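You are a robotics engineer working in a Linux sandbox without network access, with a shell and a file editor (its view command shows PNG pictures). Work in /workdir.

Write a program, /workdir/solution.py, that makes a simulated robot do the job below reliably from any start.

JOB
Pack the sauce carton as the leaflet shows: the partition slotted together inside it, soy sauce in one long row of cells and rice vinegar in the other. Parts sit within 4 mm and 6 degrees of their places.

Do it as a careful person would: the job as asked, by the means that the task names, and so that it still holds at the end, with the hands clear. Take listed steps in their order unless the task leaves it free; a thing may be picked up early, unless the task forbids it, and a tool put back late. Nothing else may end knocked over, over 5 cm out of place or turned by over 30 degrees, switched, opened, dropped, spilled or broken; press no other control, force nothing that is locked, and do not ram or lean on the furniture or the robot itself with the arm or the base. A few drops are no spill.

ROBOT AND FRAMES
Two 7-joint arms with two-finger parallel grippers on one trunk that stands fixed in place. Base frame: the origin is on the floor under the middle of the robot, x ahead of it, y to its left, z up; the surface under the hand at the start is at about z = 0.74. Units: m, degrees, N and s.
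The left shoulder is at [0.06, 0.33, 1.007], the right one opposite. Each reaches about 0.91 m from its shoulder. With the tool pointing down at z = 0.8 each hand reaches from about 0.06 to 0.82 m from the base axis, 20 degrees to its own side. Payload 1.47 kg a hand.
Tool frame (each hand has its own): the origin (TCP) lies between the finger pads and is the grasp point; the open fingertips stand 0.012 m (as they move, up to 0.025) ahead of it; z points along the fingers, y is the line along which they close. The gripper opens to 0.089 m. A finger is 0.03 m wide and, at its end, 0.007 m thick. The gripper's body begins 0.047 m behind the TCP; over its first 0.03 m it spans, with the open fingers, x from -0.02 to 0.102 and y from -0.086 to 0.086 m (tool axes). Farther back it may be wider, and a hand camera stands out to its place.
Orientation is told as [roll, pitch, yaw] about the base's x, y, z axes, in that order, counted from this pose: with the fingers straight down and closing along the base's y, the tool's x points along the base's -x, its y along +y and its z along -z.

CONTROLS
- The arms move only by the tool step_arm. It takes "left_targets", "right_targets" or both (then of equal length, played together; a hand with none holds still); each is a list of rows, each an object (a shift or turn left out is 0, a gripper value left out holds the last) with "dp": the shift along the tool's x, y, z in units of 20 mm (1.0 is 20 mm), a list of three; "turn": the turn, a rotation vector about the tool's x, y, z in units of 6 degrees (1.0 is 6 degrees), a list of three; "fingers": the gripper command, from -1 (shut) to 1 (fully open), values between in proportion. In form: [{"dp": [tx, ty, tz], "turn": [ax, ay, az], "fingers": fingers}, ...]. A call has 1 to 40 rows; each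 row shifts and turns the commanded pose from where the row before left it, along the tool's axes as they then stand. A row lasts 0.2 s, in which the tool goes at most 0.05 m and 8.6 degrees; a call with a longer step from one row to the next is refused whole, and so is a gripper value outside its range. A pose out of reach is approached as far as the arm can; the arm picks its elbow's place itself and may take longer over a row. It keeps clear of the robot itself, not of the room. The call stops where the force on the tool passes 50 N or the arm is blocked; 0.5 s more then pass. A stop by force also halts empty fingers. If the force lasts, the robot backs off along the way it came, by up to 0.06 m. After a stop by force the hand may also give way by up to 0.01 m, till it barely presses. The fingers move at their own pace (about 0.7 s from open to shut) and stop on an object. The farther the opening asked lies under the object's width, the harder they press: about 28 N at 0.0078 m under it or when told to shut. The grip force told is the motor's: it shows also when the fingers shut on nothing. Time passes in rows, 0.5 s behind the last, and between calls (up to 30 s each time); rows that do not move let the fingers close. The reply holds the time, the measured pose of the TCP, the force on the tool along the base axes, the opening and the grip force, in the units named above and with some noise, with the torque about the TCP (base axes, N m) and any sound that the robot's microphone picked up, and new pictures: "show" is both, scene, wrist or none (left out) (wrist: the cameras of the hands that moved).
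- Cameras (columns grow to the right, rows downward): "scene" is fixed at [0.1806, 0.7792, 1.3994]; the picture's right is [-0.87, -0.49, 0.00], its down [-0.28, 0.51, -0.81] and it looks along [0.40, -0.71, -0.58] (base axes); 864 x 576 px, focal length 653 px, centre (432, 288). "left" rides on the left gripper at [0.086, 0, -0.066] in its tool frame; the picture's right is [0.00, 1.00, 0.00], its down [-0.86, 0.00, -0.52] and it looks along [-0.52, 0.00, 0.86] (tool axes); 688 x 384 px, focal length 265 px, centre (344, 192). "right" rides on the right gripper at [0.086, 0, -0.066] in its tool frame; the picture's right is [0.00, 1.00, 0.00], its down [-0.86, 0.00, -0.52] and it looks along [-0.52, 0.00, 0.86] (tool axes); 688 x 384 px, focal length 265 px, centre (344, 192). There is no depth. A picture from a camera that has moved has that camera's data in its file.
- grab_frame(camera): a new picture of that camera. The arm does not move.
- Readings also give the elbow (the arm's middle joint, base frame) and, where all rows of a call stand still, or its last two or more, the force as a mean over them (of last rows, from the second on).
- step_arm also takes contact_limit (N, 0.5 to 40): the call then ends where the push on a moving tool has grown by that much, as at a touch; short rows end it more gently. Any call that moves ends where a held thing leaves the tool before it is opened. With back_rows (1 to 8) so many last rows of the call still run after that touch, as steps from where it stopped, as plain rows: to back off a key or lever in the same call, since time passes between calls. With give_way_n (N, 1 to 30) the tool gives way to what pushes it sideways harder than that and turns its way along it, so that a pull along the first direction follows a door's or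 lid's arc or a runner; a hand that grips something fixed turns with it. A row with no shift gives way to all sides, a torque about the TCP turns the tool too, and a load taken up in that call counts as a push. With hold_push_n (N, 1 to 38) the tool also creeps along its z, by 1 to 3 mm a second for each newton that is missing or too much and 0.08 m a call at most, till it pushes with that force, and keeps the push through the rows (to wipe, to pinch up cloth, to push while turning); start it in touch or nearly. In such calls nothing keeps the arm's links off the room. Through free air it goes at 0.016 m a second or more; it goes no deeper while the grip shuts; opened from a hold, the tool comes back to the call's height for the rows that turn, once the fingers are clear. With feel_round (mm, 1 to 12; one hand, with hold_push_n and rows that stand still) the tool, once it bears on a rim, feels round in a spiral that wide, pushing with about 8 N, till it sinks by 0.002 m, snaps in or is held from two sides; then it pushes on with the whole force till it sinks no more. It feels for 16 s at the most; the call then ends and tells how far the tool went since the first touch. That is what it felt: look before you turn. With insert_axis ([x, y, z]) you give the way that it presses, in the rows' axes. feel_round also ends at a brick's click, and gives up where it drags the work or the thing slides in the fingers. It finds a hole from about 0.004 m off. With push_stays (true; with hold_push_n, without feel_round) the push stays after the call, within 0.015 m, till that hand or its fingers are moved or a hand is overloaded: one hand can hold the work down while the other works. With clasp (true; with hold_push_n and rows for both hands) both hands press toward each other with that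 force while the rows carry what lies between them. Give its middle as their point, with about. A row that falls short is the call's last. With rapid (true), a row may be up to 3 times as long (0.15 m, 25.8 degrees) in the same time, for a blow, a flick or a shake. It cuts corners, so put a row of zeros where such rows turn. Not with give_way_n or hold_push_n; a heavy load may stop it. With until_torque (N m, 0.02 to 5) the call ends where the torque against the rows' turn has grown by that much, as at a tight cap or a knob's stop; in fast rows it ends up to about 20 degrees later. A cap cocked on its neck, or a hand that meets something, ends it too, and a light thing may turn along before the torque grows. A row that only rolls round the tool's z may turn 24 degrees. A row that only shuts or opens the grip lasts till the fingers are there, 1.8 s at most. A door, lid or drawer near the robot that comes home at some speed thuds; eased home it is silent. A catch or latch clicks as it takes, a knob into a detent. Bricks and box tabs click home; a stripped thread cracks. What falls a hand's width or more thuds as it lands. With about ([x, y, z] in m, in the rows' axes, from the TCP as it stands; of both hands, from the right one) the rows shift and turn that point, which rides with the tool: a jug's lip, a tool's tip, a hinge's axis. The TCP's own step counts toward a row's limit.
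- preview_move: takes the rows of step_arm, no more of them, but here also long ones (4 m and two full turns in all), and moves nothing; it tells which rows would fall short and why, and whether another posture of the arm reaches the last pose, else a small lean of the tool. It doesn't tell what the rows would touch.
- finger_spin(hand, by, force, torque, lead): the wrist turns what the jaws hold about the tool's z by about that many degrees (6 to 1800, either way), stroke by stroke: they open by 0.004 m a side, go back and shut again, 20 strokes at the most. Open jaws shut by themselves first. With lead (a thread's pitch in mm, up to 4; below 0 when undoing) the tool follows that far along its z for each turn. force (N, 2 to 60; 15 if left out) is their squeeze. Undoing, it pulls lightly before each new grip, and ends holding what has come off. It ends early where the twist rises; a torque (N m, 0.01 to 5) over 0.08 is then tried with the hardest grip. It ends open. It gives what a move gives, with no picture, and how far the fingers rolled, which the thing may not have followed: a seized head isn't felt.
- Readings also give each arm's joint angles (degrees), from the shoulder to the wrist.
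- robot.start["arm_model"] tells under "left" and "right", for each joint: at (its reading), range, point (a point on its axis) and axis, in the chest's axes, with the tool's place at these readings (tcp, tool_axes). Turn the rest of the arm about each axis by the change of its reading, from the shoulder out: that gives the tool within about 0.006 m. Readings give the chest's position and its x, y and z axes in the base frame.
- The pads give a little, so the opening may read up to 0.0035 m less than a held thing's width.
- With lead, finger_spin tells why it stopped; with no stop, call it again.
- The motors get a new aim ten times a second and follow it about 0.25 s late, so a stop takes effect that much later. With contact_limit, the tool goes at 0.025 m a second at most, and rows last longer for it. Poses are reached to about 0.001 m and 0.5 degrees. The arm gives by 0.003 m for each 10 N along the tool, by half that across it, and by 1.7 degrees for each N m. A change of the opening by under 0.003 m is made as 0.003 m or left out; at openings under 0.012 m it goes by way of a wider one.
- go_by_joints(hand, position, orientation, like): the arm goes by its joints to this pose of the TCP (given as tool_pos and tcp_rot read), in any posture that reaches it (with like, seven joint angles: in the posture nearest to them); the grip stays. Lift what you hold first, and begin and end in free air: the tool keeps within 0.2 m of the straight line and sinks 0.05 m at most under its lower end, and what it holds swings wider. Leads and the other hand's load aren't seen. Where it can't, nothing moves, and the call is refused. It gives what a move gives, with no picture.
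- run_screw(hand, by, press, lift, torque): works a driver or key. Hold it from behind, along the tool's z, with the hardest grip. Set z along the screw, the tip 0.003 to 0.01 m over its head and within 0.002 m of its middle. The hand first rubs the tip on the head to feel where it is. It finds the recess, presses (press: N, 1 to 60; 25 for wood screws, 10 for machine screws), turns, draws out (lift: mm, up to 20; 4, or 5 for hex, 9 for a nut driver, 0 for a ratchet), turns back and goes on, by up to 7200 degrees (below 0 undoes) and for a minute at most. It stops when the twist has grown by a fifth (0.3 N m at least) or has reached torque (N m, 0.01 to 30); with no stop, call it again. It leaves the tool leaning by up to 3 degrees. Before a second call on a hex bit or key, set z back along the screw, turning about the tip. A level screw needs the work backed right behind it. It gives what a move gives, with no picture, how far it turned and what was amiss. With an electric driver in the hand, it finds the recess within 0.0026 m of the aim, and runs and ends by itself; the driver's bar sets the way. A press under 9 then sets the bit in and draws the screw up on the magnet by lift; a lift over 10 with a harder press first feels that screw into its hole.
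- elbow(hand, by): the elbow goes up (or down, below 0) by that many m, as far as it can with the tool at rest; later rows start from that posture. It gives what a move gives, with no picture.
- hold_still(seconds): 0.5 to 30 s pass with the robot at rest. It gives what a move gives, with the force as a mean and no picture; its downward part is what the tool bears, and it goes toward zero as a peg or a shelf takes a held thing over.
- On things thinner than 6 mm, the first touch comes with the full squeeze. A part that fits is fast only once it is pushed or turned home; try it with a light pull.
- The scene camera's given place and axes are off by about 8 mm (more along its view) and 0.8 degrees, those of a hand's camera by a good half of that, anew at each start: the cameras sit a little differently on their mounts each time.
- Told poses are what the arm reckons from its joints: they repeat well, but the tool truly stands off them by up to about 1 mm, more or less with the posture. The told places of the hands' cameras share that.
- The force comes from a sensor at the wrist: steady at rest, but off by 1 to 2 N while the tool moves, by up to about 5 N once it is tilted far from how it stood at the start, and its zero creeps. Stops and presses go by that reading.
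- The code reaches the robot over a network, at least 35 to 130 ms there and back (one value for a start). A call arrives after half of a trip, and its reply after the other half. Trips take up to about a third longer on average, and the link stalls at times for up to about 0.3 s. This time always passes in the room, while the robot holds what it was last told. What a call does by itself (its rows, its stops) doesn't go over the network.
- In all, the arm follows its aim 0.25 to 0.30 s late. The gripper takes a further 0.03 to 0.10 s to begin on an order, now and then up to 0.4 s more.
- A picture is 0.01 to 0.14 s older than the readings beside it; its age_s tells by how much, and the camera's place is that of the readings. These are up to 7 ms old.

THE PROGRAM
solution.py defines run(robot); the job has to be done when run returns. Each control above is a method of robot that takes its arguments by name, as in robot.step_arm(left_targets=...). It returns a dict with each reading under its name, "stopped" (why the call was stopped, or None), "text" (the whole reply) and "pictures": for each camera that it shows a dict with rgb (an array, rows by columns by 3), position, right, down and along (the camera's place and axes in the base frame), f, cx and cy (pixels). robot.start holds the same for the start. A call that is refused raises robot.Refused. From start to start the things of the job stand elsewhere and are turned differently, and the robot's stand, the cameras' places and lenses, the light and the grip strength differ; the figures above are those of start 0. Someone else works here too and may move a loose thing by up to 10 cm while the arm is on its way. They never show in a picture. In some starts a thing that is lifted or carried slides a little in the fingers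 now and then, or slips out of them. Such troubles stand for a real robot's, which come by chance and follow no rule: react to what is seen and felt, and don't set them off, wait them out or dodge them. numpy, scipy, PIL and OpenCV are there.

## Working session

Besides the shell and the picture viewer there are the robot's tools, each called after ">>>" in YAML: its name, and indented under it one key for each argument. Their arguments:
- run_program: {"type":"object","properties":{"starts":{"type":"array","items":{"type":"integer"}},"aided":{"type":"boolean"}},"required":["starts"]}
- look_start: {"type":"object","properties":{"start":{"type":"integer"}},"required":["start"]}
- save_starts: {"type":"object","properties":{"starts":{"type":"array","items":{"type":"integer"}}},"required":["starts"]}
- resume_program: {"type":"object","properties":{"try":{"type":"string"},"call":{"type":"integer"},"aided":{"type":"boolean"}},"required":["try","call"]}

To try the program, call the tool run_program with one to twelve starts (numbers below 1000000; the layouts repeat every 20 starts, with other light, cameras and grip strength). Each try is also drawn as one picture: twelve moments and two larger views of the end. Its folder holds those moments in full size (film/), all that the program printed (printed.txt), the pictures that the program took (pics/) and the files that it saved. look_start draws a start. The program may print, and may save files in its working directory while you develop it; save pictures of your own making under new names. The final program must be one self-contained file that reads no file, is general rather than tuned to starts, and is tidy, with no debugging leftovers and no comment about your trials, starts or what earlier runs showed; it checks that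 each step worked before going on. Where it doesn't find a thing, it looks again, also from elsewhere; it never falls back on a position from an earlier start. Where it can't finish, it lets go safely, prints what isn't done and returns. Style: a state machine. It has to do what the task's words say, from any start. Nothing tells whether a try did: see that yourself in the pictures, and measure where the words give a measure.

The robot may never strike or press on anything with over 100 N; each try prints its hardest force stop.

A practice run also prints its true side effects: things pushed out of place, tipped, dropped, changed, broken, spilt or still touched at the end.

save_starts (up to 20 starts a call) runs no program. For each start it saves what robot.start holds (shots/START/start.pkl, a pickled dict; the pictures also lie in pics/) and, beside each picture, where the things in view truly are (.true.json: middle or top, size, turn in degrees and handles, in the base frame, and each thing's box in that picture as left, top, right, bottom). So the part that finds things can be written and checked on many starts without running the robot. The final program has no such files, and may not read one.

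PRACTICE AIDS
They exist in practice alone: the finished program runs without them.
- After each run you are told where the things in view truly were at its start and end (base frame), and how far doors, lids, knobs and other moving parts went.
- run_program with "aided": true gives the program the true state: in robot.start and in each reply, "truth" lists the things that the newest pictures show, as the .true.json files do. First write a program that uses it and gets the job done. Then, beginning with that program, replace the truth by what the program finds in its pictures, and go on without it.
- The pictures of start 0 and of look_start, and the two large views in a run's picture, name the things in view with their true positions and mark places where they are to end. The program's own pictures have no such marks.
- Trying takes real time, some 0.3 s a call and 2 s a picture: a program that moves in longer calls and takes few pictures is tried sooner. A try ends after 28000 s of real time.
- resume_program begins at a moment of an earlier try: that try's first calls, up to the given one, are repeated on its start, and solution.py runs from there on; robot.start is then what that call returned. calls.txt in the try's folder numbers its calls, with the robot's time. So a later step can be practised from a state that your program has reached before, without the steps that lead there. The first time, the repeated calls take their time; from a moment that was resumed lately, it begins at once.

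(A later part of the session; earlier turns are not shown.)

```bash
cd /workdir/dev; cat src/e_plan.py src/e_rescue.py
```

```text
# ----------------------------------------------------------------------------------
# Planning
# ----------------------------------------------------------------------------------
PARTITION_TOP = TABLE + CARD + STRIP_HEIGHT
WINDS = (180, 150, 210, 120, 240, 90, 270, 60, 300)
LOOK_RISE = 0.07        # the hand looks at a part from this high over its grasp
LIFT = 0.05
SLIDE_ROOM = 0.02       # kept free under a carried part, where the arm's reach allows


def highest(arm, pose, z):
    """The pose raised to z, or as near to that as the arm reaches."""
    while z > pose.p[2] and arm.slack(pose.at_height(z)) < 0:
        z -= 0.005
    return pose.at_height(max(z, pose.p[2]))


def same_pose(a, b):
    return np.linalg.norm(a.p - b.p) < 1e-5 and abs(a.yaw - b.yaw) + abs(a.pitch - b.pitch) < 1e-3


def route(world, arm, start, goal, balls, room=0.0):
    """A path from start to goal (up, across, down) that is in reach and keeps the balls,
    given in the tool frame, clear of everything; None if there is none. It goes round
    things rather than over them."""
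    wanted = min(0.014, *(world.clearance(moved_balls(pose.frame, balls)) - 0.001 for pose in (start, goal)))
    middle = start.toward(goal, 0.5)
    inward = unit(at_height(arm.shoulder - middle.p, 0))
    across = np.cross(UP, unit(at_height(goal.p - start.p, 0)))

    def path_at(z, detour):
        via = [] if detour is None else [middle.shifted(detour).at_height(z)]
        path = [start, highest(arm, start, z), *via, highest(arm, goal, z)]
        path = [start] + [b for a, b in zip(path, path[1:]) if not same_pose(a, b) and not same_pose(b, goal)] + [goal]
        in_reach = all(arm.slack(pose) >= min(0.0, arm.slack(start)) for pose in waypoints(path, 0.04, 15.0))
        return path[1:] if in_reach and world.clearance_along(path, balls) >= wanted else None

    detours = [None] + [size * side * across for size in (0.04, 0.08, 0.12, 0.16) for side in (1, -1)] + [0.15 * inward]
    for rise, detour in itertools.product((0, 0.02, 0.045, 0.075, 0.11, 0.15, 0.2), detours):
        z = max(start.p[2], goal.p[2]) + rise
        path = path_at(z, detour)
        if path:
            return (room and path_at(z + room, detour)) or path
    return None


def viewpoint(world, arm, target, wind, pitch, distance):
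    """A pose from which the hand's camera sees the target, or None."""
    hand = Pose(ORIGIN, arm.yaw_for(target, wind), pitch)
    camera = hand.frame @ arm.mount
    pose = hand.shifted(target - camera.to_world(distance * unit(np.array([0, -0.15, 1]))))
    for back in (0, 0.04, 0.08, 0.12, 0.16):
        nearer = pose.shifted(back * unit(at_height(arm.shoulder - pose.p, 0)))
        if arm.slack(nearer) > 0.005 and world.clearance(moved_balls(nearer.frame, gripper_balls(FULL_OPENING))) > 0.03:
            return nearer
    return None


def facing(arm, strip, wind):
    """The way (wind, pitch, distance) to look at a strip that shows the most of its face."""
    def squareness(pitch):
        camera = Pose(ORIGIN, arm.yaw_for(strip.p, wind), pitch).frame @ arm.mount
        return abs(camera.R[:, 2] @ strip.R[:, 1])
    return wind, max((-12, 15), key=squareness), 0.23


def holds(part):
    """The ways to hold a part, best first: its frame in the tool frame. A lying bottle
    is taken by its body, aslant, so that a quarter turn of the wrist stands it up."""
    if part.is_lying:
        return [Pose(np.array([0.007 * np.sign(pitch), 0, 0.062]), 0, pitch).frame.inverse()
                for pitch in (-50, 60, 75, -60, 50)]
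    height = STRIP_HEIGHT - 0.008 if part.is_strip else BOTTLE_HEIGHT - 0.010
    return [Pose(height * UP, 0, pitch).frame.inverse() for pitch in (0, 15, 25, 33, 40)]


def hand_poses(arm, part, held, frame):
    """The poses of a hand that holds the part so, when the part stands at the frame."""
    if part.is_strip or frame.lean > 20:
        turns = (0, 180)
    else:
        turns = [arm.yaw_for(frame.p, wind) - pose_of(frame @ held.inverse(), 0).yaw for wind in WINDS]
    tools = [frame @ upright(ORIGIN, turn) @ held.inverse() for turn in turns]
    poses = [arm.unwound(pose_of(tool, 0)) for tool in tools if tool.R[2, 2] < 0]
    return sorted(poses, key=lambda pose: round(abs(arm.wind(pose) - 180), -1))


def jaw_width(part, held):
    """The opening with which the fingers come to a part and leave it."""
    if part.is_strip:
        return 0.030
    return 0.074 if held.inverse().p[2] < 0.1 else 0.046


def is_holding(arm, width):
    """Whether the fingers have shut on something of about this width."""
    return arm.read("grasp_force") > 10 and abs(arm.opening - width) < min(0.005, 0.6 * width)


def is_free(world, arm, pose, rise, opening, margin):
    """Whether the hand can come down to this pose from `rise` above it."""
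    above = pose.shifted(rise * UP)
    return (min(arm.slack(pose), arm.slack(above)) >= 0.004
            and world.clearance_along([above, pose], gripper_balls(opening)) >= margin)


def hover_rise(part, seat):
    """How far over its place a part is held before it goes down."""
    if not seat:
        return LIFT
    return 0.016 + (CARTON[2] - CARD if part.kind == "long" else STRIP_HEIGHT)


def placings(world, arm, part, held, target, seat):
    """The hand's poses that put the part at the target, of those it can come down to."""
    falls = 0.038 if part.kind == "short" and seat else 0.0
    opening = 0.016 if falls else jaw_width(part, held)
    return [pose for pose in hand_poses(arm, part, held, target)
            if is_free(world, arm, pose.shifted(falls * UP), hover_rise(part, seat) - falls, opening, 0.002)]


def laden_balls(part, held):
    return np.vstack([gripper_balls(jaw_width(part, held) - 0.02), moved_balls(held, part.balls())])


@dataclass
class Carry:
    """A way to take a part to its seat, or, without a seat, to a spot outside the carton."""
    arm: Arm
    part: Part
    held: Frame
    pick: Pose
    target: Frame
    seat: Seat = None


def plan_carry(world, arms, part, target, seat=None):
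    """The best grasp with which one of the arms can take the part to the target frame."""
    world = world.without(part)
    for margin, arm, held in itertools.product((0.008, 0.002), arms, holds(part)):
        picks = [pose for pose in hand_poses(arm, part, held, part.frame)
                 if is_free(world, arm, pose, LOOK_RISE, jaw_width(part, held), 0.002 if part.is_lying else margin)]
        places = placings(world, arm, part, held, target, seat) if picks else []
        for pick, place in itertools.product(picks[:2], places[:2]):
            hover = place.shifted(hover_rise(part, seat) * UP)
            if route(world, arm, pick.shifted(LIFT * UP), hover, laden_balls(part, held)):
                return Carry(arm, part, held, pick, target, seat)
    return None


def free_spots(world, near):
    """Frames at which a bottle could be stood on the table, nearest to a point first."""
    spots = [spot for spot in world.bare if world.clearance(np.array([[*at_height(spot, TABLE + 0.07), 0.0]])) > 0.069
             and world.clearance(np.array([[*at_height(spot, TABLE + 0.14), 0.0]])) > 0.08
             and box_distance(spot[None], world.carton, CARTON)[0] > 0.06]
    return [upright(spot) for spot in sorted(spots, key=lambda spot: gap(spot, near))]


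def plan_packing(world, arms):
    """The next carry that the leaflet's order allows. A bottle that lies, or that no
    single grasp takes to a seat, goes to a free spot first."""
    kind = world.open_seats()[0].kind
    seats = [seat for seat in world.open_seats() if seat.kind == kind]
    parts = sorted((part for part in world.loose(kind) if not part.fallen), key=lambda part: gap(part.frame.p, world.carton.p))
    if kind in SAUCES:
        arms = arms[::-1]
        seats.sort(key=lambda seat: -gap(seat.frame(world.carton).p, arms[0].shoulder))

    def to_a_seat(world, part):
        plans = (plan_carry(world, arms, part, seat.frame(world.carton), seat) for seat in seats)
        return next(filter(None, plans), None)

    def to_a_spot(part):
        rest = world.without(part)
        between = (part.frame.p + world.carton.p) / 2 if not part.is_lying else part.frame.p
        for spot in free_spots(rest, between)[:60:2]:
            plan = plan_carry(world, arms, part, spot)
            if plan and to_a_seat(rest, Part(kind, spot)):
                return plan
        return None

    plans = itertools.chain((to_a_spot(part) for part in parts if part.is_lying),
                            (to_a_seat(world, part) for part in parts if not part.is_lying),
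                            (to_a_spot(part) for part in parts if not part.is_strip and not part.is_lying))
    return next(filter(None, plans), None)


def seats_in_reach(world, arms, carton, spare):
    """Whether every part could be held over its seat, with the carton at this frame."""
    def in_reach(seat):
        part = Part(seat.kind, seat.frame(carton))
        return any(arm.slack(pose.shifted(hover_rise(part, seat) * UP)) >= spare
                   for arm in ([min(arms, key=lambda arm: gap(arm.shoulder, world.holder.p))] if part.is_strip else arms)
                   for held in holds(part)[:4] for pose in hand_poses(arm, part, held, part.frame))
    return all(in_reach(seat) for seat in world.open_seats())


def plan_pull(world, arms):
    """The shortest slide of the carton that brings all seats within reach, as an arm,
    its pose behind the leading wall and its shift; None if there is none."""
    others = replace(world, carton=None)
    rim = np.array([[x, y, z, 0.0] for x, y in border(*CARTON[:2], 0)[::3] for z in (0.02, 0.06)])
    for distance, turn in itertools.product(np.arange(0.02, 0.15, 0.01), (0, 90, 180, 270)):
        way = heading(world.carton.yaw + turn)
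        swept = [Frame(world.carton.p + share * distance * way, world.carton.R) for share in (0.25, 0.5, 0.75, 1)]
        if not seats_in_reach(world, arms, swept[-1], 0.015) or min(others.clearance(moved_balls(frame, rim)) for frame in swept) < 0.006:
            continue
        point = at_height(world.carton.p + (CARTON[turn // 90 % 2] / 2 - 0.022) * way, TABLE + CARTON[2] + 0.005)
        for arm, side in itertools.product(arms, (90, -90)):
            pose, shift = arm.unwound(Pose(point, bearing(way) + side)), (distance + 0.008) * way
            if is_free(world, arm, pose, LIFT, 0.0, 0.002) and is_free(others, arm, pose.shifted(shift), LIFT, 0.0, 0.005):
                return arm, pose, shift
    return None


# ----------------------------------------------------------------------------------
# Planning how to take up a fallen strip
# ----------------------------------------------------------------------------------
PINCH_OPENING = 0.056
PINCH_WIDTH = 0.0505
FACE_OPENING = 0.022


def top_holds(kind, depth=0.008):
    """Ways to hold a strip by its top edge, from which it can be packed; the middle first."""
    return [Pose(np.array([x, 0, STRIP_HEIGHT - depth]), yaw, pitch).frame.inverse()
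            for x in (0, 0.035, -0.035, 0.085, -0.085) if abs(x) < STRIP_LENGTH[kind] / 2
            for pitch in (0, 15, 30, -15) for yaw in (0, 180)]


def corner_holds(kind):
    """Ways to hold a strip by its faces at one of its corners."""
    corners = [(STRIP_HEIGHT - 0.010, pitch) for pitch in range(30, 121, 15)] + [(0.010, pitch) for pitch in range(60, 211, 15)]
    hands = [Pose(np.array([STRIP_LENGTH[kind] / 2 - 0.010, 0, z]), 0, pitch).frame for z, pitch in corners]
    return [(end @ hand @ wrist).inverse() for hand, end, wrist in itertools.product(hands, EITHER_WAY, EITHER_WAY)]


def pinch_holds(kind):
    """Ways to pinch a strip that lies on its face: the edge of one finger in the mouth of
    a slot, and that of the other on the end of the strip beside it."""
    slot = np.array([SLOTS[kind][-1], 0, STRIP_HEIGHT * (kind == "long")])
    mouth = Frame(slot, turned(roll=180 * (kind == "long")))
    across, _, inward = turned(pitch=-13).T
    hands = []
    for pitch, down in itertools.product((0, -15, -30, -45, 15, 30), np.array([[0, 1, 0], [0, -1, 0]])):
        tips = Frame(np.array([0.0035, 0, 0.004]) + PINCH_OPENING / 2 * across + CARD / 2 * down,
                     np.column_stack([inward, np.cross(down, inward), down]) @ turned(pitch=pitch))
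        hands.append(mouth @ tips @ upright([-FINGER_WIDTH / 2, 0, -fingertip(PINCH_OPENING)]))
    return [(end @ hand @ wrist).inverse() for hand, end, wrist in itertools.product(hands, EITHER_WAY, EITHER_WAY)]


@dataclass
class Rescue:
    """A way to take up a fallen strip, and the carry that follows. With a `meeting`
    (the strip's frame there), the other hand takes it over for that carry."""
    arm: Arm
    part: Part
    held: Frame
    pinch: bool
    carry: Carry = None
    meeting: Frame = None

    @property
    def opening(self):
        return PINCH_OPENING if self.pinch else FACE_OPENING

    def is_held(self):
        return is_holding(self.arm, PINCH_WIDTH if self.pinch else CARD)

    def way_in(self):
        """The hand's poses on its way to the strip; the last is the grasp."""
        pick = self.arm.unwound(pose_of(self.part.frame @ self.held.inverse(), 0))
        if not self.pinch:
            return [pick.shifted(-0.06 * pick.frame.R[:, 2]), pick]
        edgewise = unit(at_height(pick.frame.R[:, 0], 0))
        inward = self.part.frame.R[:, 2] * (-1 if self.part.kind == "long" else 1)
        outside = pick.shifted(-0.008 * np.sign(edgewise @ inward) * edgewise)
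        return [outside.shifted(0.06 * UP), outside, pick]

    def way_out(self):
        """The shift that frees the strip: along its slots if these are steep, else straight up."""
        axis = self.part.frame.R[:, 2]
        return LIFT * (axis * np.sign(axis[2]) if abs(axis[2]) > 0.7 else UP)

    def is_open(self, world, margin):
        """Whether the hand can get to the strip and away with it. A pinch goes right down
        to what the strip lies on, so it is judged a little above that."""
        path = self.way_in()
        path.append(path[-1].shifted(self.way_out()))
        if path[0].frame.R[2, 2] > -0.5 or min(map(self.arm.slack, path)) < 0.01:
            return False
        balls = gripper_balls(self.opening)
        balls[:, 3] += np.where(balls[:, 3] > 0.01, margin, 0.002)
        path = [pose.shifted(0.004 * self.pinch * UP) for pose in path]
        return world.without(self.part).clearance_along(path, balls) >= 0


def plan_meeting(world, rescue, other_arm, held):
    """The strip's frame for a handover in the air: both hands slant down to it alike,
    each from its own side. None if they would be in each other's way."""
    giver, taker = rescue.held.inverse(), held.inverse()
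    first, second = moved_balls(giver, gripper_balls(rescue.opening)), moved_balls(taker, gripper_balls(0.030))
    gaps = np.linalg.norm(first[:, None, :3] - second[:, :3], axis=2) - first[:, None, 3] - second[:, 3]
    a, b = giver.R[:, 2], taker.R[:, 2]
    if gaps.min() < 0.008 or a @ b < -0.5:
        return None
    for swing, x in itertools.product((0, 25, -25), (0.42, 0.36)):
        axes = Rotation.align_vectors([-UP, heading(swing - 90 * rescue.arm.sign)], unit(np.array([a + b, a - b])))[0].as_matrix()
        frame = Frame(np.array([x, 0, 1.03]) - axes @ (giver.p + taker.p) / 2, axes)
        poses = [(arm, arm.unwound(pose_of(frame @ hand, 0))) for arm, hand in ((rescue.arm, giver), (other_arm, taker))]
        if (all(arm.slack(pose) > 0.02 and abs(arm.wind(pose) - 180) < 110 for arm, pose in poses)
                and world.clearance(moved_balls(frame, np.vstack([first, second]))) > 0.03):
            return frame
    return None


def rescues(world, arms, part, seat):
    """The ways to take a fallen strip to a seat, or without one to a free spot; best first."""
    rest = world.without(part)
    spots = free_spots(rest, (0.45, 0.0))
    spots.sort(key=lambda spot: -min(rest.distance(at_height(spot.p, 1.0)[None] - 0.14 * UP)[0], 0.11))

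    def carry_for(arm, held):
        """Should the strip not go into its seat, it is set down on the free spot."""
        def can_place(frame, seat):
            return placings(rest, arm, Part(part.kind, frame), held, frame, seat)

        if seat and not can_place(seat.frame(world.carton), seat):
            return None
        spot = next((spot for spot in spots[:60] if can_place(spot, None)), None)
        return spot and Carry(arm, Part(part.kind, spot), held, None, spot, seat)

    def open_ways(holds, pinch, margin):
        ways = [Rescue(arm, part, held, pinch) for held in holds for arm in arms]
        ways.sort(key=lambda way: round(way.way_in()[0].frame.R[2, 2], 1) + 0.2 * gap(way.arm.shoulder, part.frame.p))
        return (way for way in ways if way.is_open(world, margin))

    for margin in (0.012, 0.005):
        for way in itertools.chain(*(open_ways(top_holds(part.kind, depth), False, margin) for depth in (0.008, -0.008))):
            way.carry = carry_for(way.arm, way.held)
            if way.carry:
                yield way
        for way in itertools.chain(open_ways(corner_holds(part.kind), False, margin),
                                   open_ways(pinch_holds(part.kind), True, margin)):
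            taker = next(arm for arm in arms if arm is not way.arm)
            for held in top_holds(part.kind):
                way.meeting = plan_meeting(rest, way, taker, held)
                way.carry = way.meeting and carry_for(taker, held)
                if way.carry:
                    yield way
                    break


def plan_rescue(world, arms, skip):
    """The next fallen strip to take up, the highest first, passing over `skip` ways that
    have been tried. One whose turn has not come is moved only if it is at the carton."""
    seat = world.open_seats()[0]
    for part in sorted((part for part in world.parts if part.fallen), key=lambda part: -part.middle[2]):
        points = moved_balls(part.frame, part.balls())[:, :3]
        if part.kind == seat.kind or box_distance(points, world.carton, CARTON).min() < 0.03:
            ways = list(itertools.islice(rescues(world, arms, part, seat if part.kind == seat.kind else None), skip + 1))
            if ways:
                return ways[-1]
    return None
```

```bash
cd /workdir/dev; cat src/d_vsearch.py src/d_wfallen.py
```

```text
# ----------------------------------------------------------------------------------
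# Searching the table
# ----------------------------------------------------------------------------------
MAP_STEP = 0.004
MAP = np.stack(np.meshgrid(np.arange(0.1, 1.12, MAP_STEP), np.arange(-0.84, 0.76, MAP_STEP), indexing="ij"), axis=-1)


def patch(x0, x1, y0, y1):
    """Points that fill a rectangle."""
    return np.array(list(itertools.product(*(np.linspace(a, b, int((b - a) / 0.004) + 1) for a, b in ((x0, x1), (y0, y1))))))


def border(length, width, out):
    return outline_through(rectangle(length + 2 * out, width + 2 * out, 0), 0.004, cue="").points[:, :2]


def ring(radius):
    return np.array([radius * heading(a)[:2] for a in range(0, 360, 20)])


def box_pattern(size):
    inside = patch(-size[0] / 2 + CARD, size[0] / 2 - CARD, -size[1] / 2 + CARD, size[1] / 2 - CARD)
    return [("card", size[2], 1.0, inside), ("table", size[2], -2.0, inside), ("table", size[2], 1.0, border(*size[:2], 0.008))]


def leaflet_pattern():
    half, layers = LEAFLET[0] / 2, []
    for share in (0.04, 0.3, 0.6):
        y, z = share * LEAFLET[1:]
        beside = np.vstack([patch(side * half + side * 0.02 - 0.01, side * half + side * 0.02 + 0.01, y, y) for side in (1, -1)])
        layers += [("paper", z, 1.0, patch(-half, half, y, y)), ("table", z, -1.0, patch(-half, half, y, y)),
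                   ("table", z, 0.5, beside)]
    return layers + [("table", 0.0, 1.0, patch(-half, half, -0.02, -0.01))]


def bottle_pattern(kind):
    return [(kind, BOTTLE_HEIGHT, 1.0, np.vstack([ring(0.004), ring(0.009)])), (kind, BOTTLE_HEIGHT, -1.0, ring(0.022)),
            (kind, 0.132, 0.3, ring(0.005)), (kind, 0.114, 0.3, ring(0.005)),
            ("table", 0.0, 0.5, ring(0.040)), ("table", 0.03, -0.7, ring(0.012))]


def lying_pattern(kind):
    cap, body = patch(0.112, 0.148, -0.007, 0.007), patch(0.006, 0.095, -0.016, 0.016)
    around = np.vstack([border(0.150, 2 * BOTTLE_RADIUS, 0.012) + [0.075, 0], patch(0.120, 0.148, 0.022, 0.022),
                        patch(0.120, 0.148, -0.022, -0.022)])
    return [(kind, 0.030, 1.0, cap), (kind, 0.030, -1.5, around), (kind, 0.040, 0.4, patch(0.012, 0.060, -0.012, 0.012)),
            ("table", BOTTLE_RADIUS, -1.5, body), ("table", BOTTLE_RADIUS, 1.0, around)]


def plan_view(views, cue, height, hulls):
    """A map of the cue at this height over the table. The table counts as seen through
    a place if any picture sees it there; other cues are averaged."""
    points = np.dstack([MAP, np.full(MAP.shape[:2], TABLE + height)])
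    values, weights = [], []
    for view in views:
        pixels = view.project(points).astype(np.float32)
        steep = unit(view.camera.p - points)[..., 2]
        weights.append(cv2.remap(view.free_sight(hulls, TABLE + height), pixels, None, cv2.INTER_LINEAR) * ramp(steep, 0.3, 0.8))
        values.append(cv2.remap(view.cues[cue], pixels, None, cv2.INTER_LINEAR))
    if cue == "table":
        return np.max(np.multiply(values, np.greater(weights, 0.1)), axis=0).astype(np.float32)
    return (np.multiply(values, weights).sum(axis=0) / (np.sum(weights, axis=0) + 0.15)).astype(np.float32)


def search(views, pattern, yaws, count, apart, hulls=()):
    """The frames, with their scores and best first, at which a pattern fits the views.
    Each layer of a pattern is a cue, a height, a weight and the points to try it at."""
    maps = {layer[:2]: None for layer in pattern}
    maps = {key: plan_view(views, *key, hulls) for key in maps}
    scores = np.zeros((len(yaws), *MAP.shape[:2]), np.float32)
    for (index, yaw), (cue, height, weight, points) in itertools.product(enumerate(yaws), pattern):
        cells = np.rint(points @ turned(yaw)[:2, :2].T / MAP_STEP).astype(int)
        reach = np.abs(cells).max()
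        kernel = np.zeros((2 * reach + 1, 2 * reach + 1), np.float32)
        np.add.at(kernel, tuple((cells + reach).T), weight / len(cells))
        scores[index] += cv2.filter2D(maps[cue, height], -1, kernel, borderType=cv2.BORDER_CONSTANT)
    best, found = scores.max(axis=0), []
    for _ in range(count):
        cell = np.unravel_index(best.argmax(), best.shape)
        found.append((upright(at_height(MAP[cell], TABLE), yaws[scores[:, cell[0], cell[1]].argmax()]), best[cell]))
        best[np.linalg.norm(MAP - MAP[cell], axis=-1) < apart] = -9
    return found


def clearest_fit(views, outline, frame, hulls, window):
    """The fit to the one picture that bears out the most of the outline."""
    return max((fit_outline([view], outline, frame, hulls, window) for view in views),
               key=lambda fit: fit.seen * fit.support ** 2)


def find_box(views, size, outline, contents=(), other=None):
    """The holder or the carton, or None. The hulls of its contents are in its own frame;
    `other` is the frame of a box that is not to be taken for it."""
    for frame, score in search(views, box_pattern(size), range(0, 180, 4), 5, 0.08):
        if other and gap(frame.p, other.p) < 0.14:
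            continue
        for flipped in (frame, frame @ upright(ORIGIN, 180)):
            fit = clearest_fit(views, outline, flipped, [flipped.to_world(hull) for hull in contents], (14, 14, 5))
            if score + fit.support > 2.1 and fit.seen >= 20:
                return fit.frame
    return None


def find_leaflet(views):
    frame, score = search(views, leaflet_pattern(), range(-180, 0, 4), 1, 0.1)[0]
    if score < 2.5:
        return None
    fit = fit_outline(views, LEAFLET_EDGE, frame, window=(12, 12, 4))
    return fit.frame if fit.support > 0.3 else frame


def colour_at(views, cue, points, hulls):
    """How much of this colour the points show, in the pictures that have them in sight."""
    shares = [pick_pixels(view.cues[cue], view.project(points)).mean() for view in views
              if pick_pixels(view.free_sight(hulls, points[:, 2].min()), view.project(points)).mean() > 0.6]
    return float(np.median(shares)) if shares else None


def sight(views, part, hulls, window, support=0.45):
    """The frame of a standing part, if the pictures show it within `window` mm of where
    it is thought to be; else None. A strip's shift along itself is left as it is."""
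    if part.is_strip:
        fit = fit_outline(views, STRIP_TOP[part.kind], part.frame, hulls, (0, window, window))
        return fit.frame if fit.support > 0.6 and fit.seen >= 4 else None
    fit = fit_outline(views, CAP_TOP, part.frame, hulls, (window, window, 0))
    top = fit.frame.to_world([[*point, BOTTLE_HEIGHT] for point in ring(0.006)])
    return fit.frame if fit.support > support and fit.seen >= 8 and (colour_at(views, part.kind, top, hulls) or 0) > 0.5 else None


def sight_slot(views, holder, kind, slot):
    """The strip in this slot of the holder, or None."""
    part = Part(kind, holder @ upright(slot))
    nearest = sorted(views, key=lambda view: np.linalg.norm(view.camera.p - part.frame.p))[:2]
    return part if sight(nearest, part, (), 3) else None


def find_standing(views, kind, hulls):
    """The bottles of a kind that stand; the weaker a find, the clearer its cap must show."""
    frames = [sight(views, Part(kind, frame), hulls, 10, max(0.45, 2.0 - score))
              for frame, score in search(views, bottle_pattern(kind), [0], 12, 0.04) if score > 1.0]
    return [Part(kind, frame) for frame in frames if frame]


def find_lying(views, kind, hulls, count):
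    return [Part(kind, Frame(frame.p + BOTTLE_RADIUS * UP, turned(frame.yaw, 90)))
            for frame, score in search(views, lying_pattern(kind), range(0, 360, 6), count, 0.05, hulls) if score > 1.6]


def find_bare_table(views):
    """Points of the table that are bare, and not near its edge."""
    bare = cv2.erode(plan_view(views, "table", 0.0, ()), np.ones((23, 23))) > 0.3
    return [at_height(point, TABLE) for point in MAP[::8, ::8][bare[::8, ::8]]]


# ----------------------------------------------------------------------------------
# Finding a strip that has fallen, in any attitude
# ----------------------------------------------------------------------------------
def known_lines(world):
    """The ends of the holder's slots (turned either way) and of the upper edges of things that stand."""
    boxes = world.boxes() + [(part.frame, part.size) for part in world.parts if part.is_strip]
    if world.holder:
        boxes += [(world.holder @ way @ upright(slot), np.array([STRIP_LENGTH[kind], CARD, HOLDER[2] - slot[2]]))
                  for kind, slot in HOLDER_SLOTS for way in EITHER_WAY]
    tops = [frame.to_world(rectangle(*size)) for frame, size in boxes]
    return [(a, b) for top in tops for a, b in zip(top, np.roll(top, 1, axis=0))]


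def sample(image, pixels):
    return cv2.remap(image, pixels.astype(np.float32), None, cv2.INTER_LINEAR)


class EdgeView:
    """The edges in a picture that are none of the known lines. Each pixel has its gradient
    of colour as a vector of twice the angle, measured against the gradients around it so
    that faint edges count like strong ones."""

    def __init__(self, view, known=()):
        self.view, self.camera, self.project = view, view.camera, view.project
        fine = np.log(cv2.GaussianBlur(view.rgb.astype(np.float32), (0, 0), 0.6) + 12)
        gx, gy = cv2.Scharr(fine, -1, 1, 0) / 32, cv2.Scharr(fine, -1, 0, 1) / 32
        energy, sight = (gx * gx + gy * gy).mean(axis=2), view.free_sight()
        plain = ramp(cv2.GaussianBlur(energy, (0, 0), 1.0), 0.03 ** 2, 0.012 ** 2)
        self.plain_card = ((2 * plain * view.cues["card"] - 1) * sight).astype(np.float32)
        field = np.dstack([(gx * gx - gy * gy).mean(axis=2), (2 * gx * gy).mean(axis=2)])
        field *= (sight / (cv2.GaussianBlur(energy, (0, 0), 2.5) + 0.012 ** 2))[..., None]
        for ends in known:
            if view.camera.to_local(ends)[:, 2].min() > 0.03:
                cv2.line(field, *np.rint(view.project(np.array(ends))).astype(int), (0, 0), 4)
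        self.fields = {0: field}

    def fit(self, points, steps, blur):
        """How clearly an edge shows at each of the points, along its step."""
        if blur not in self.fields:
            self.fields[blur] = cv2.GaussianBlur(self.fields[0], (0, 0), blur) * float(np.hypot(blur, 0.8) / 2.5)
        pixels = self.project(points)
        way = unit(self.project(points + 0.1 * steps) - pixels)
        field = sample(self.fields[blur], pixels)
        return field[..., 0] * (way[..., 1] ** 2 - way[..., 0] ** 2) - field[..., 1] * 2 * way[..., 0] * way[..., 1]

    def straight_edges(self, others):
        """The straight edges beside plain card, each as its two ends in space, at those
        heights at which the other pictures bear it out best."""
        grey = np.clip(110 * np.log(self.view.rgb.mean(axis=2) + 12) - 330, 0, 255).astype(np.uint8)
        lines = cv2.createLineSegmentDetector(cv2.LSD_REFINE_STD, 0.8, 0.6, 1.0).detect(grey)[0].reshape(-1, 2, 2)
        shares, spans = np.linspace(0.08, 0.92, 6)[:, None], lines[:, 1:] - lines[:, :1]
        beside = [sample(self.plain_card, lines[:, :1] + shares * spans + side * unit(spans[..., ::-1] * [1, -1])) for side in (5, -5)]
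        heights = np.array(list(itertools.product(TABLE + np.arange(0, 0.14, 0.005), repeat=2)))
        for ends in lines[(np.mean(beside, axis=2).max(axis=0) > 0.3) & (np.linalg.norm(spans[:, 0], axis=1) > 13)]:
            rays = np.column_stack([(ends - self.view.centre) / self.view.focal, np.ones(2)]) @ self.camera.R.T
            tried = self.camera.p + ((heights - self.camera.p[2]) / np.minimum(rays[:, 2], -1e-3))[..., None] * rays
            lengths = np.linalg.norm(tried[:, 1] - tried[:, 0], axis=1)
            tried = tried[(lengths > 0.025) & (lengths < STRIP_LENGTH["long"] + 0.005)]
            if len(tried):
                steps = tried[:, 1:] - tried[:, :1]
                scores = best_of([other.fit(tried[:, :1] + shares * steps, steps, 1.0).mean(axis=1) for other in others])
                if scores.max() > 0.3:
                    yield tried[scores.argmax()]


def best_of(scores, count=3):
    """The mean of the best few scores of the pictures; the others may have the thing hidden."""
    return np.sort(scores, axis=0)[-count:].mean(axis=0)


class Face:
    """The face of a strip, with its slots. Many frames of it are tried at a time, as an
    array of origins and an array of axes."""

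    def __init__(self, kind):
        half = STRIP_LENGTH[kind] / 2
        corners = [(-half, STRIP_HEIGHT), (-half, 0.006), (0.003 - half, 0)]
        for x in SLOTS[kind]:
            side = [(0.0055, 0), (0.0025, 0.006), (0.0025, STRIP_HEIGHT / 2)]
            corners += [(x - dx, z) for dx, z in side] + [(x + dx, z) for dx, z in side[::-1]]
        corners += [(half - 0.003, 0), (half, 0.006), (half, STRIP_HEIGHT)]
        corners = np.array([(x, 0, STRIP_HEIGHT - z if kind == "long" else z) for x, z in corners])
        self.kind = kind
        self.sides = [(a, b) for a, b in zip(corners, np.roll(corners, -1, axis=0)) if np.linalg.norm(b - a) > 0.03]
        lines = [outline_through(side, 0.016 if abs(side[0][0]) > half - 0.004 else 0.010, False, cue="") for side in self.sides]
        self.points, self.steps = np.vstack([line.points for line in lines]), np.vstack([line.steps for line in lines])
        self.inside = np.array([(x, 0, z) for x in np.linspace(0.012 - half, half - 0.012, round(half / 0.014))
                                for z in (0.012, 0.045, 0.078) if min(abs(x - slot) for slot in SLOTS[kind]) > 0.01])

    def scores(self, view, origins, axes, blur):
        normals = axes[:, :, 1]
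        slant = (unit(view.camera.p - origins - STRIP_HEIGHT / 2 * axes[:, :, 2]) * normals).sum(axis=1)
        near_side = (origins + CARD / 2 * np.sign(slant)[:, None] * normals)[:, None]
        turn = axes.transpose(0, 2, 1)
        edges = view.fit(near_side + self.points @ turn, self.steps @ turn, blur).mean(axis=1)
        plain = sample(view.plain_card, view.project(near_side + self.inside @ turn)).mean(axis=1)
        return edges * (0.6 + 0.4 * plain) * ramp(np.abs(slant), 0.1, 0.35)

    def along_edge(self, a, b):
        """The frames that have a corner at either end of this edge, and a side along it."""
        origins, axes = [], []
        rolls = Rotation.from_rotvec(np.outer(np.arange(0, 360, 6), unit(b - a)), degrees=True)
        for start, end in self.sides:
            if np.linalg.norm(b - a) < np.linalg.norm(end - start) + 0.012:
                turns = (rolls * Rotation.align_vectors(b - a, end - start)[0]).as_matrix()
                origins += [a - turns @ start, b - turns @ end]
                axes += [turns, turns]
        return (np.vstack(origins), np.vstack(axes)) if axes else (np.zeros((0, 3)), np.zeros((0, 3, 3)))

    def is_possible(self, world, origins, axes):
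        """Whether the strip would be outside of everything else."""
        points = origins[:, None] + self.inside @ axes.transpose(0, 2, 1)
        depths = world.distance(points.reshape(-1, 3)).reshape(points.shape[:2])
        return (depths.min(axis=1) > -0.005) & (np.median(depths, axis=1) > -0.0005)

    def refine(self, views, frame, spread, blurs=(2.0, 2.0, 1.0, 1.0, 0.6)):
        """The frame near this one that fits best, and its score. For each blur, tries close
        in on the best so far from `spread` (mm and degrees, along and about its own axes)."""
        middle, random, mean = STRIP_HEIGHT / 2 * UP, np.random.default_rng(0), np.zeros(6)
        for blur in blurs:
            scatter = np.diag(np.square(spread)) * blur / 2
            for _ in range(7):
                tried = np.vstack([mean, random.multivariate_normal(mean, scatter, 200)])
                axes = frame.R @ Rotation.from_rotvec(tried[:, 3:], degrees=True).as_matrix()
                origins = frame.to_world(middle + tried[:, :3] / 1000) - axes @ middle
                scores = best_of([self.scores(view, origins, axes, blur) for view in views])
                best = tried[np.argsort(scores)[-12:]]
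                mean, scatter = best[-1], 0.3 * scatter + 0.7 * np.cov(best.T)
        return Frame(origins[scores.argmax()], axes[scores.argmax()]), scores.max()


def find_fallen(views, face, world):
    """The few frames, best first, at which the pictures may show a strip that is not in the world."""
    found = []
    for view in views:
        others = [other for other in views if np.linalg.norm(other.camera.p - view.camera.p) > 0.03]
        for a, b in view.straight_edges(others):
            origins, axes = face.along_edge(a, b)
            if len(origins):
                found += [(origins[k], axes[k]) for k in np.argsort(face.scores(view, origins, axes, 2.0))[-8:]]
    if not found:
        return []
    origins, axes = map(np.array, zip(*found))
    scores = best_of([face.scores(view, origins, axes, 2.0) for view in views]) * face.is_possible(world, origins, axes)
    fits = []
    for _ in range(16):
        k = scores.argmax()
        frame, score = face.refine(views, Frame(origins[k], axes[k]), [3] * 6, (2.0, 1.0))
        if score > 0.25 and face.is_possible(world, frame.p[None], frame.R[None])[0]:
            fits.append((score, frame))
        scores[np.linalg.norm(origins - origins[k], axis=1) + 0.1 * np.linalg.norm(axes[:, :, 2] - axes[k, :, 2], axis=1) < 0.015] = -1
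    frames = [frame for _, frame in sorted(fits, key=lambda fit: -fit[0])]
    return [frame for k, frame in enumerate(frames) if all(np.linalg.norm(frame.p - other.p) > 0.02 for other in frames[:k])][:3]
```

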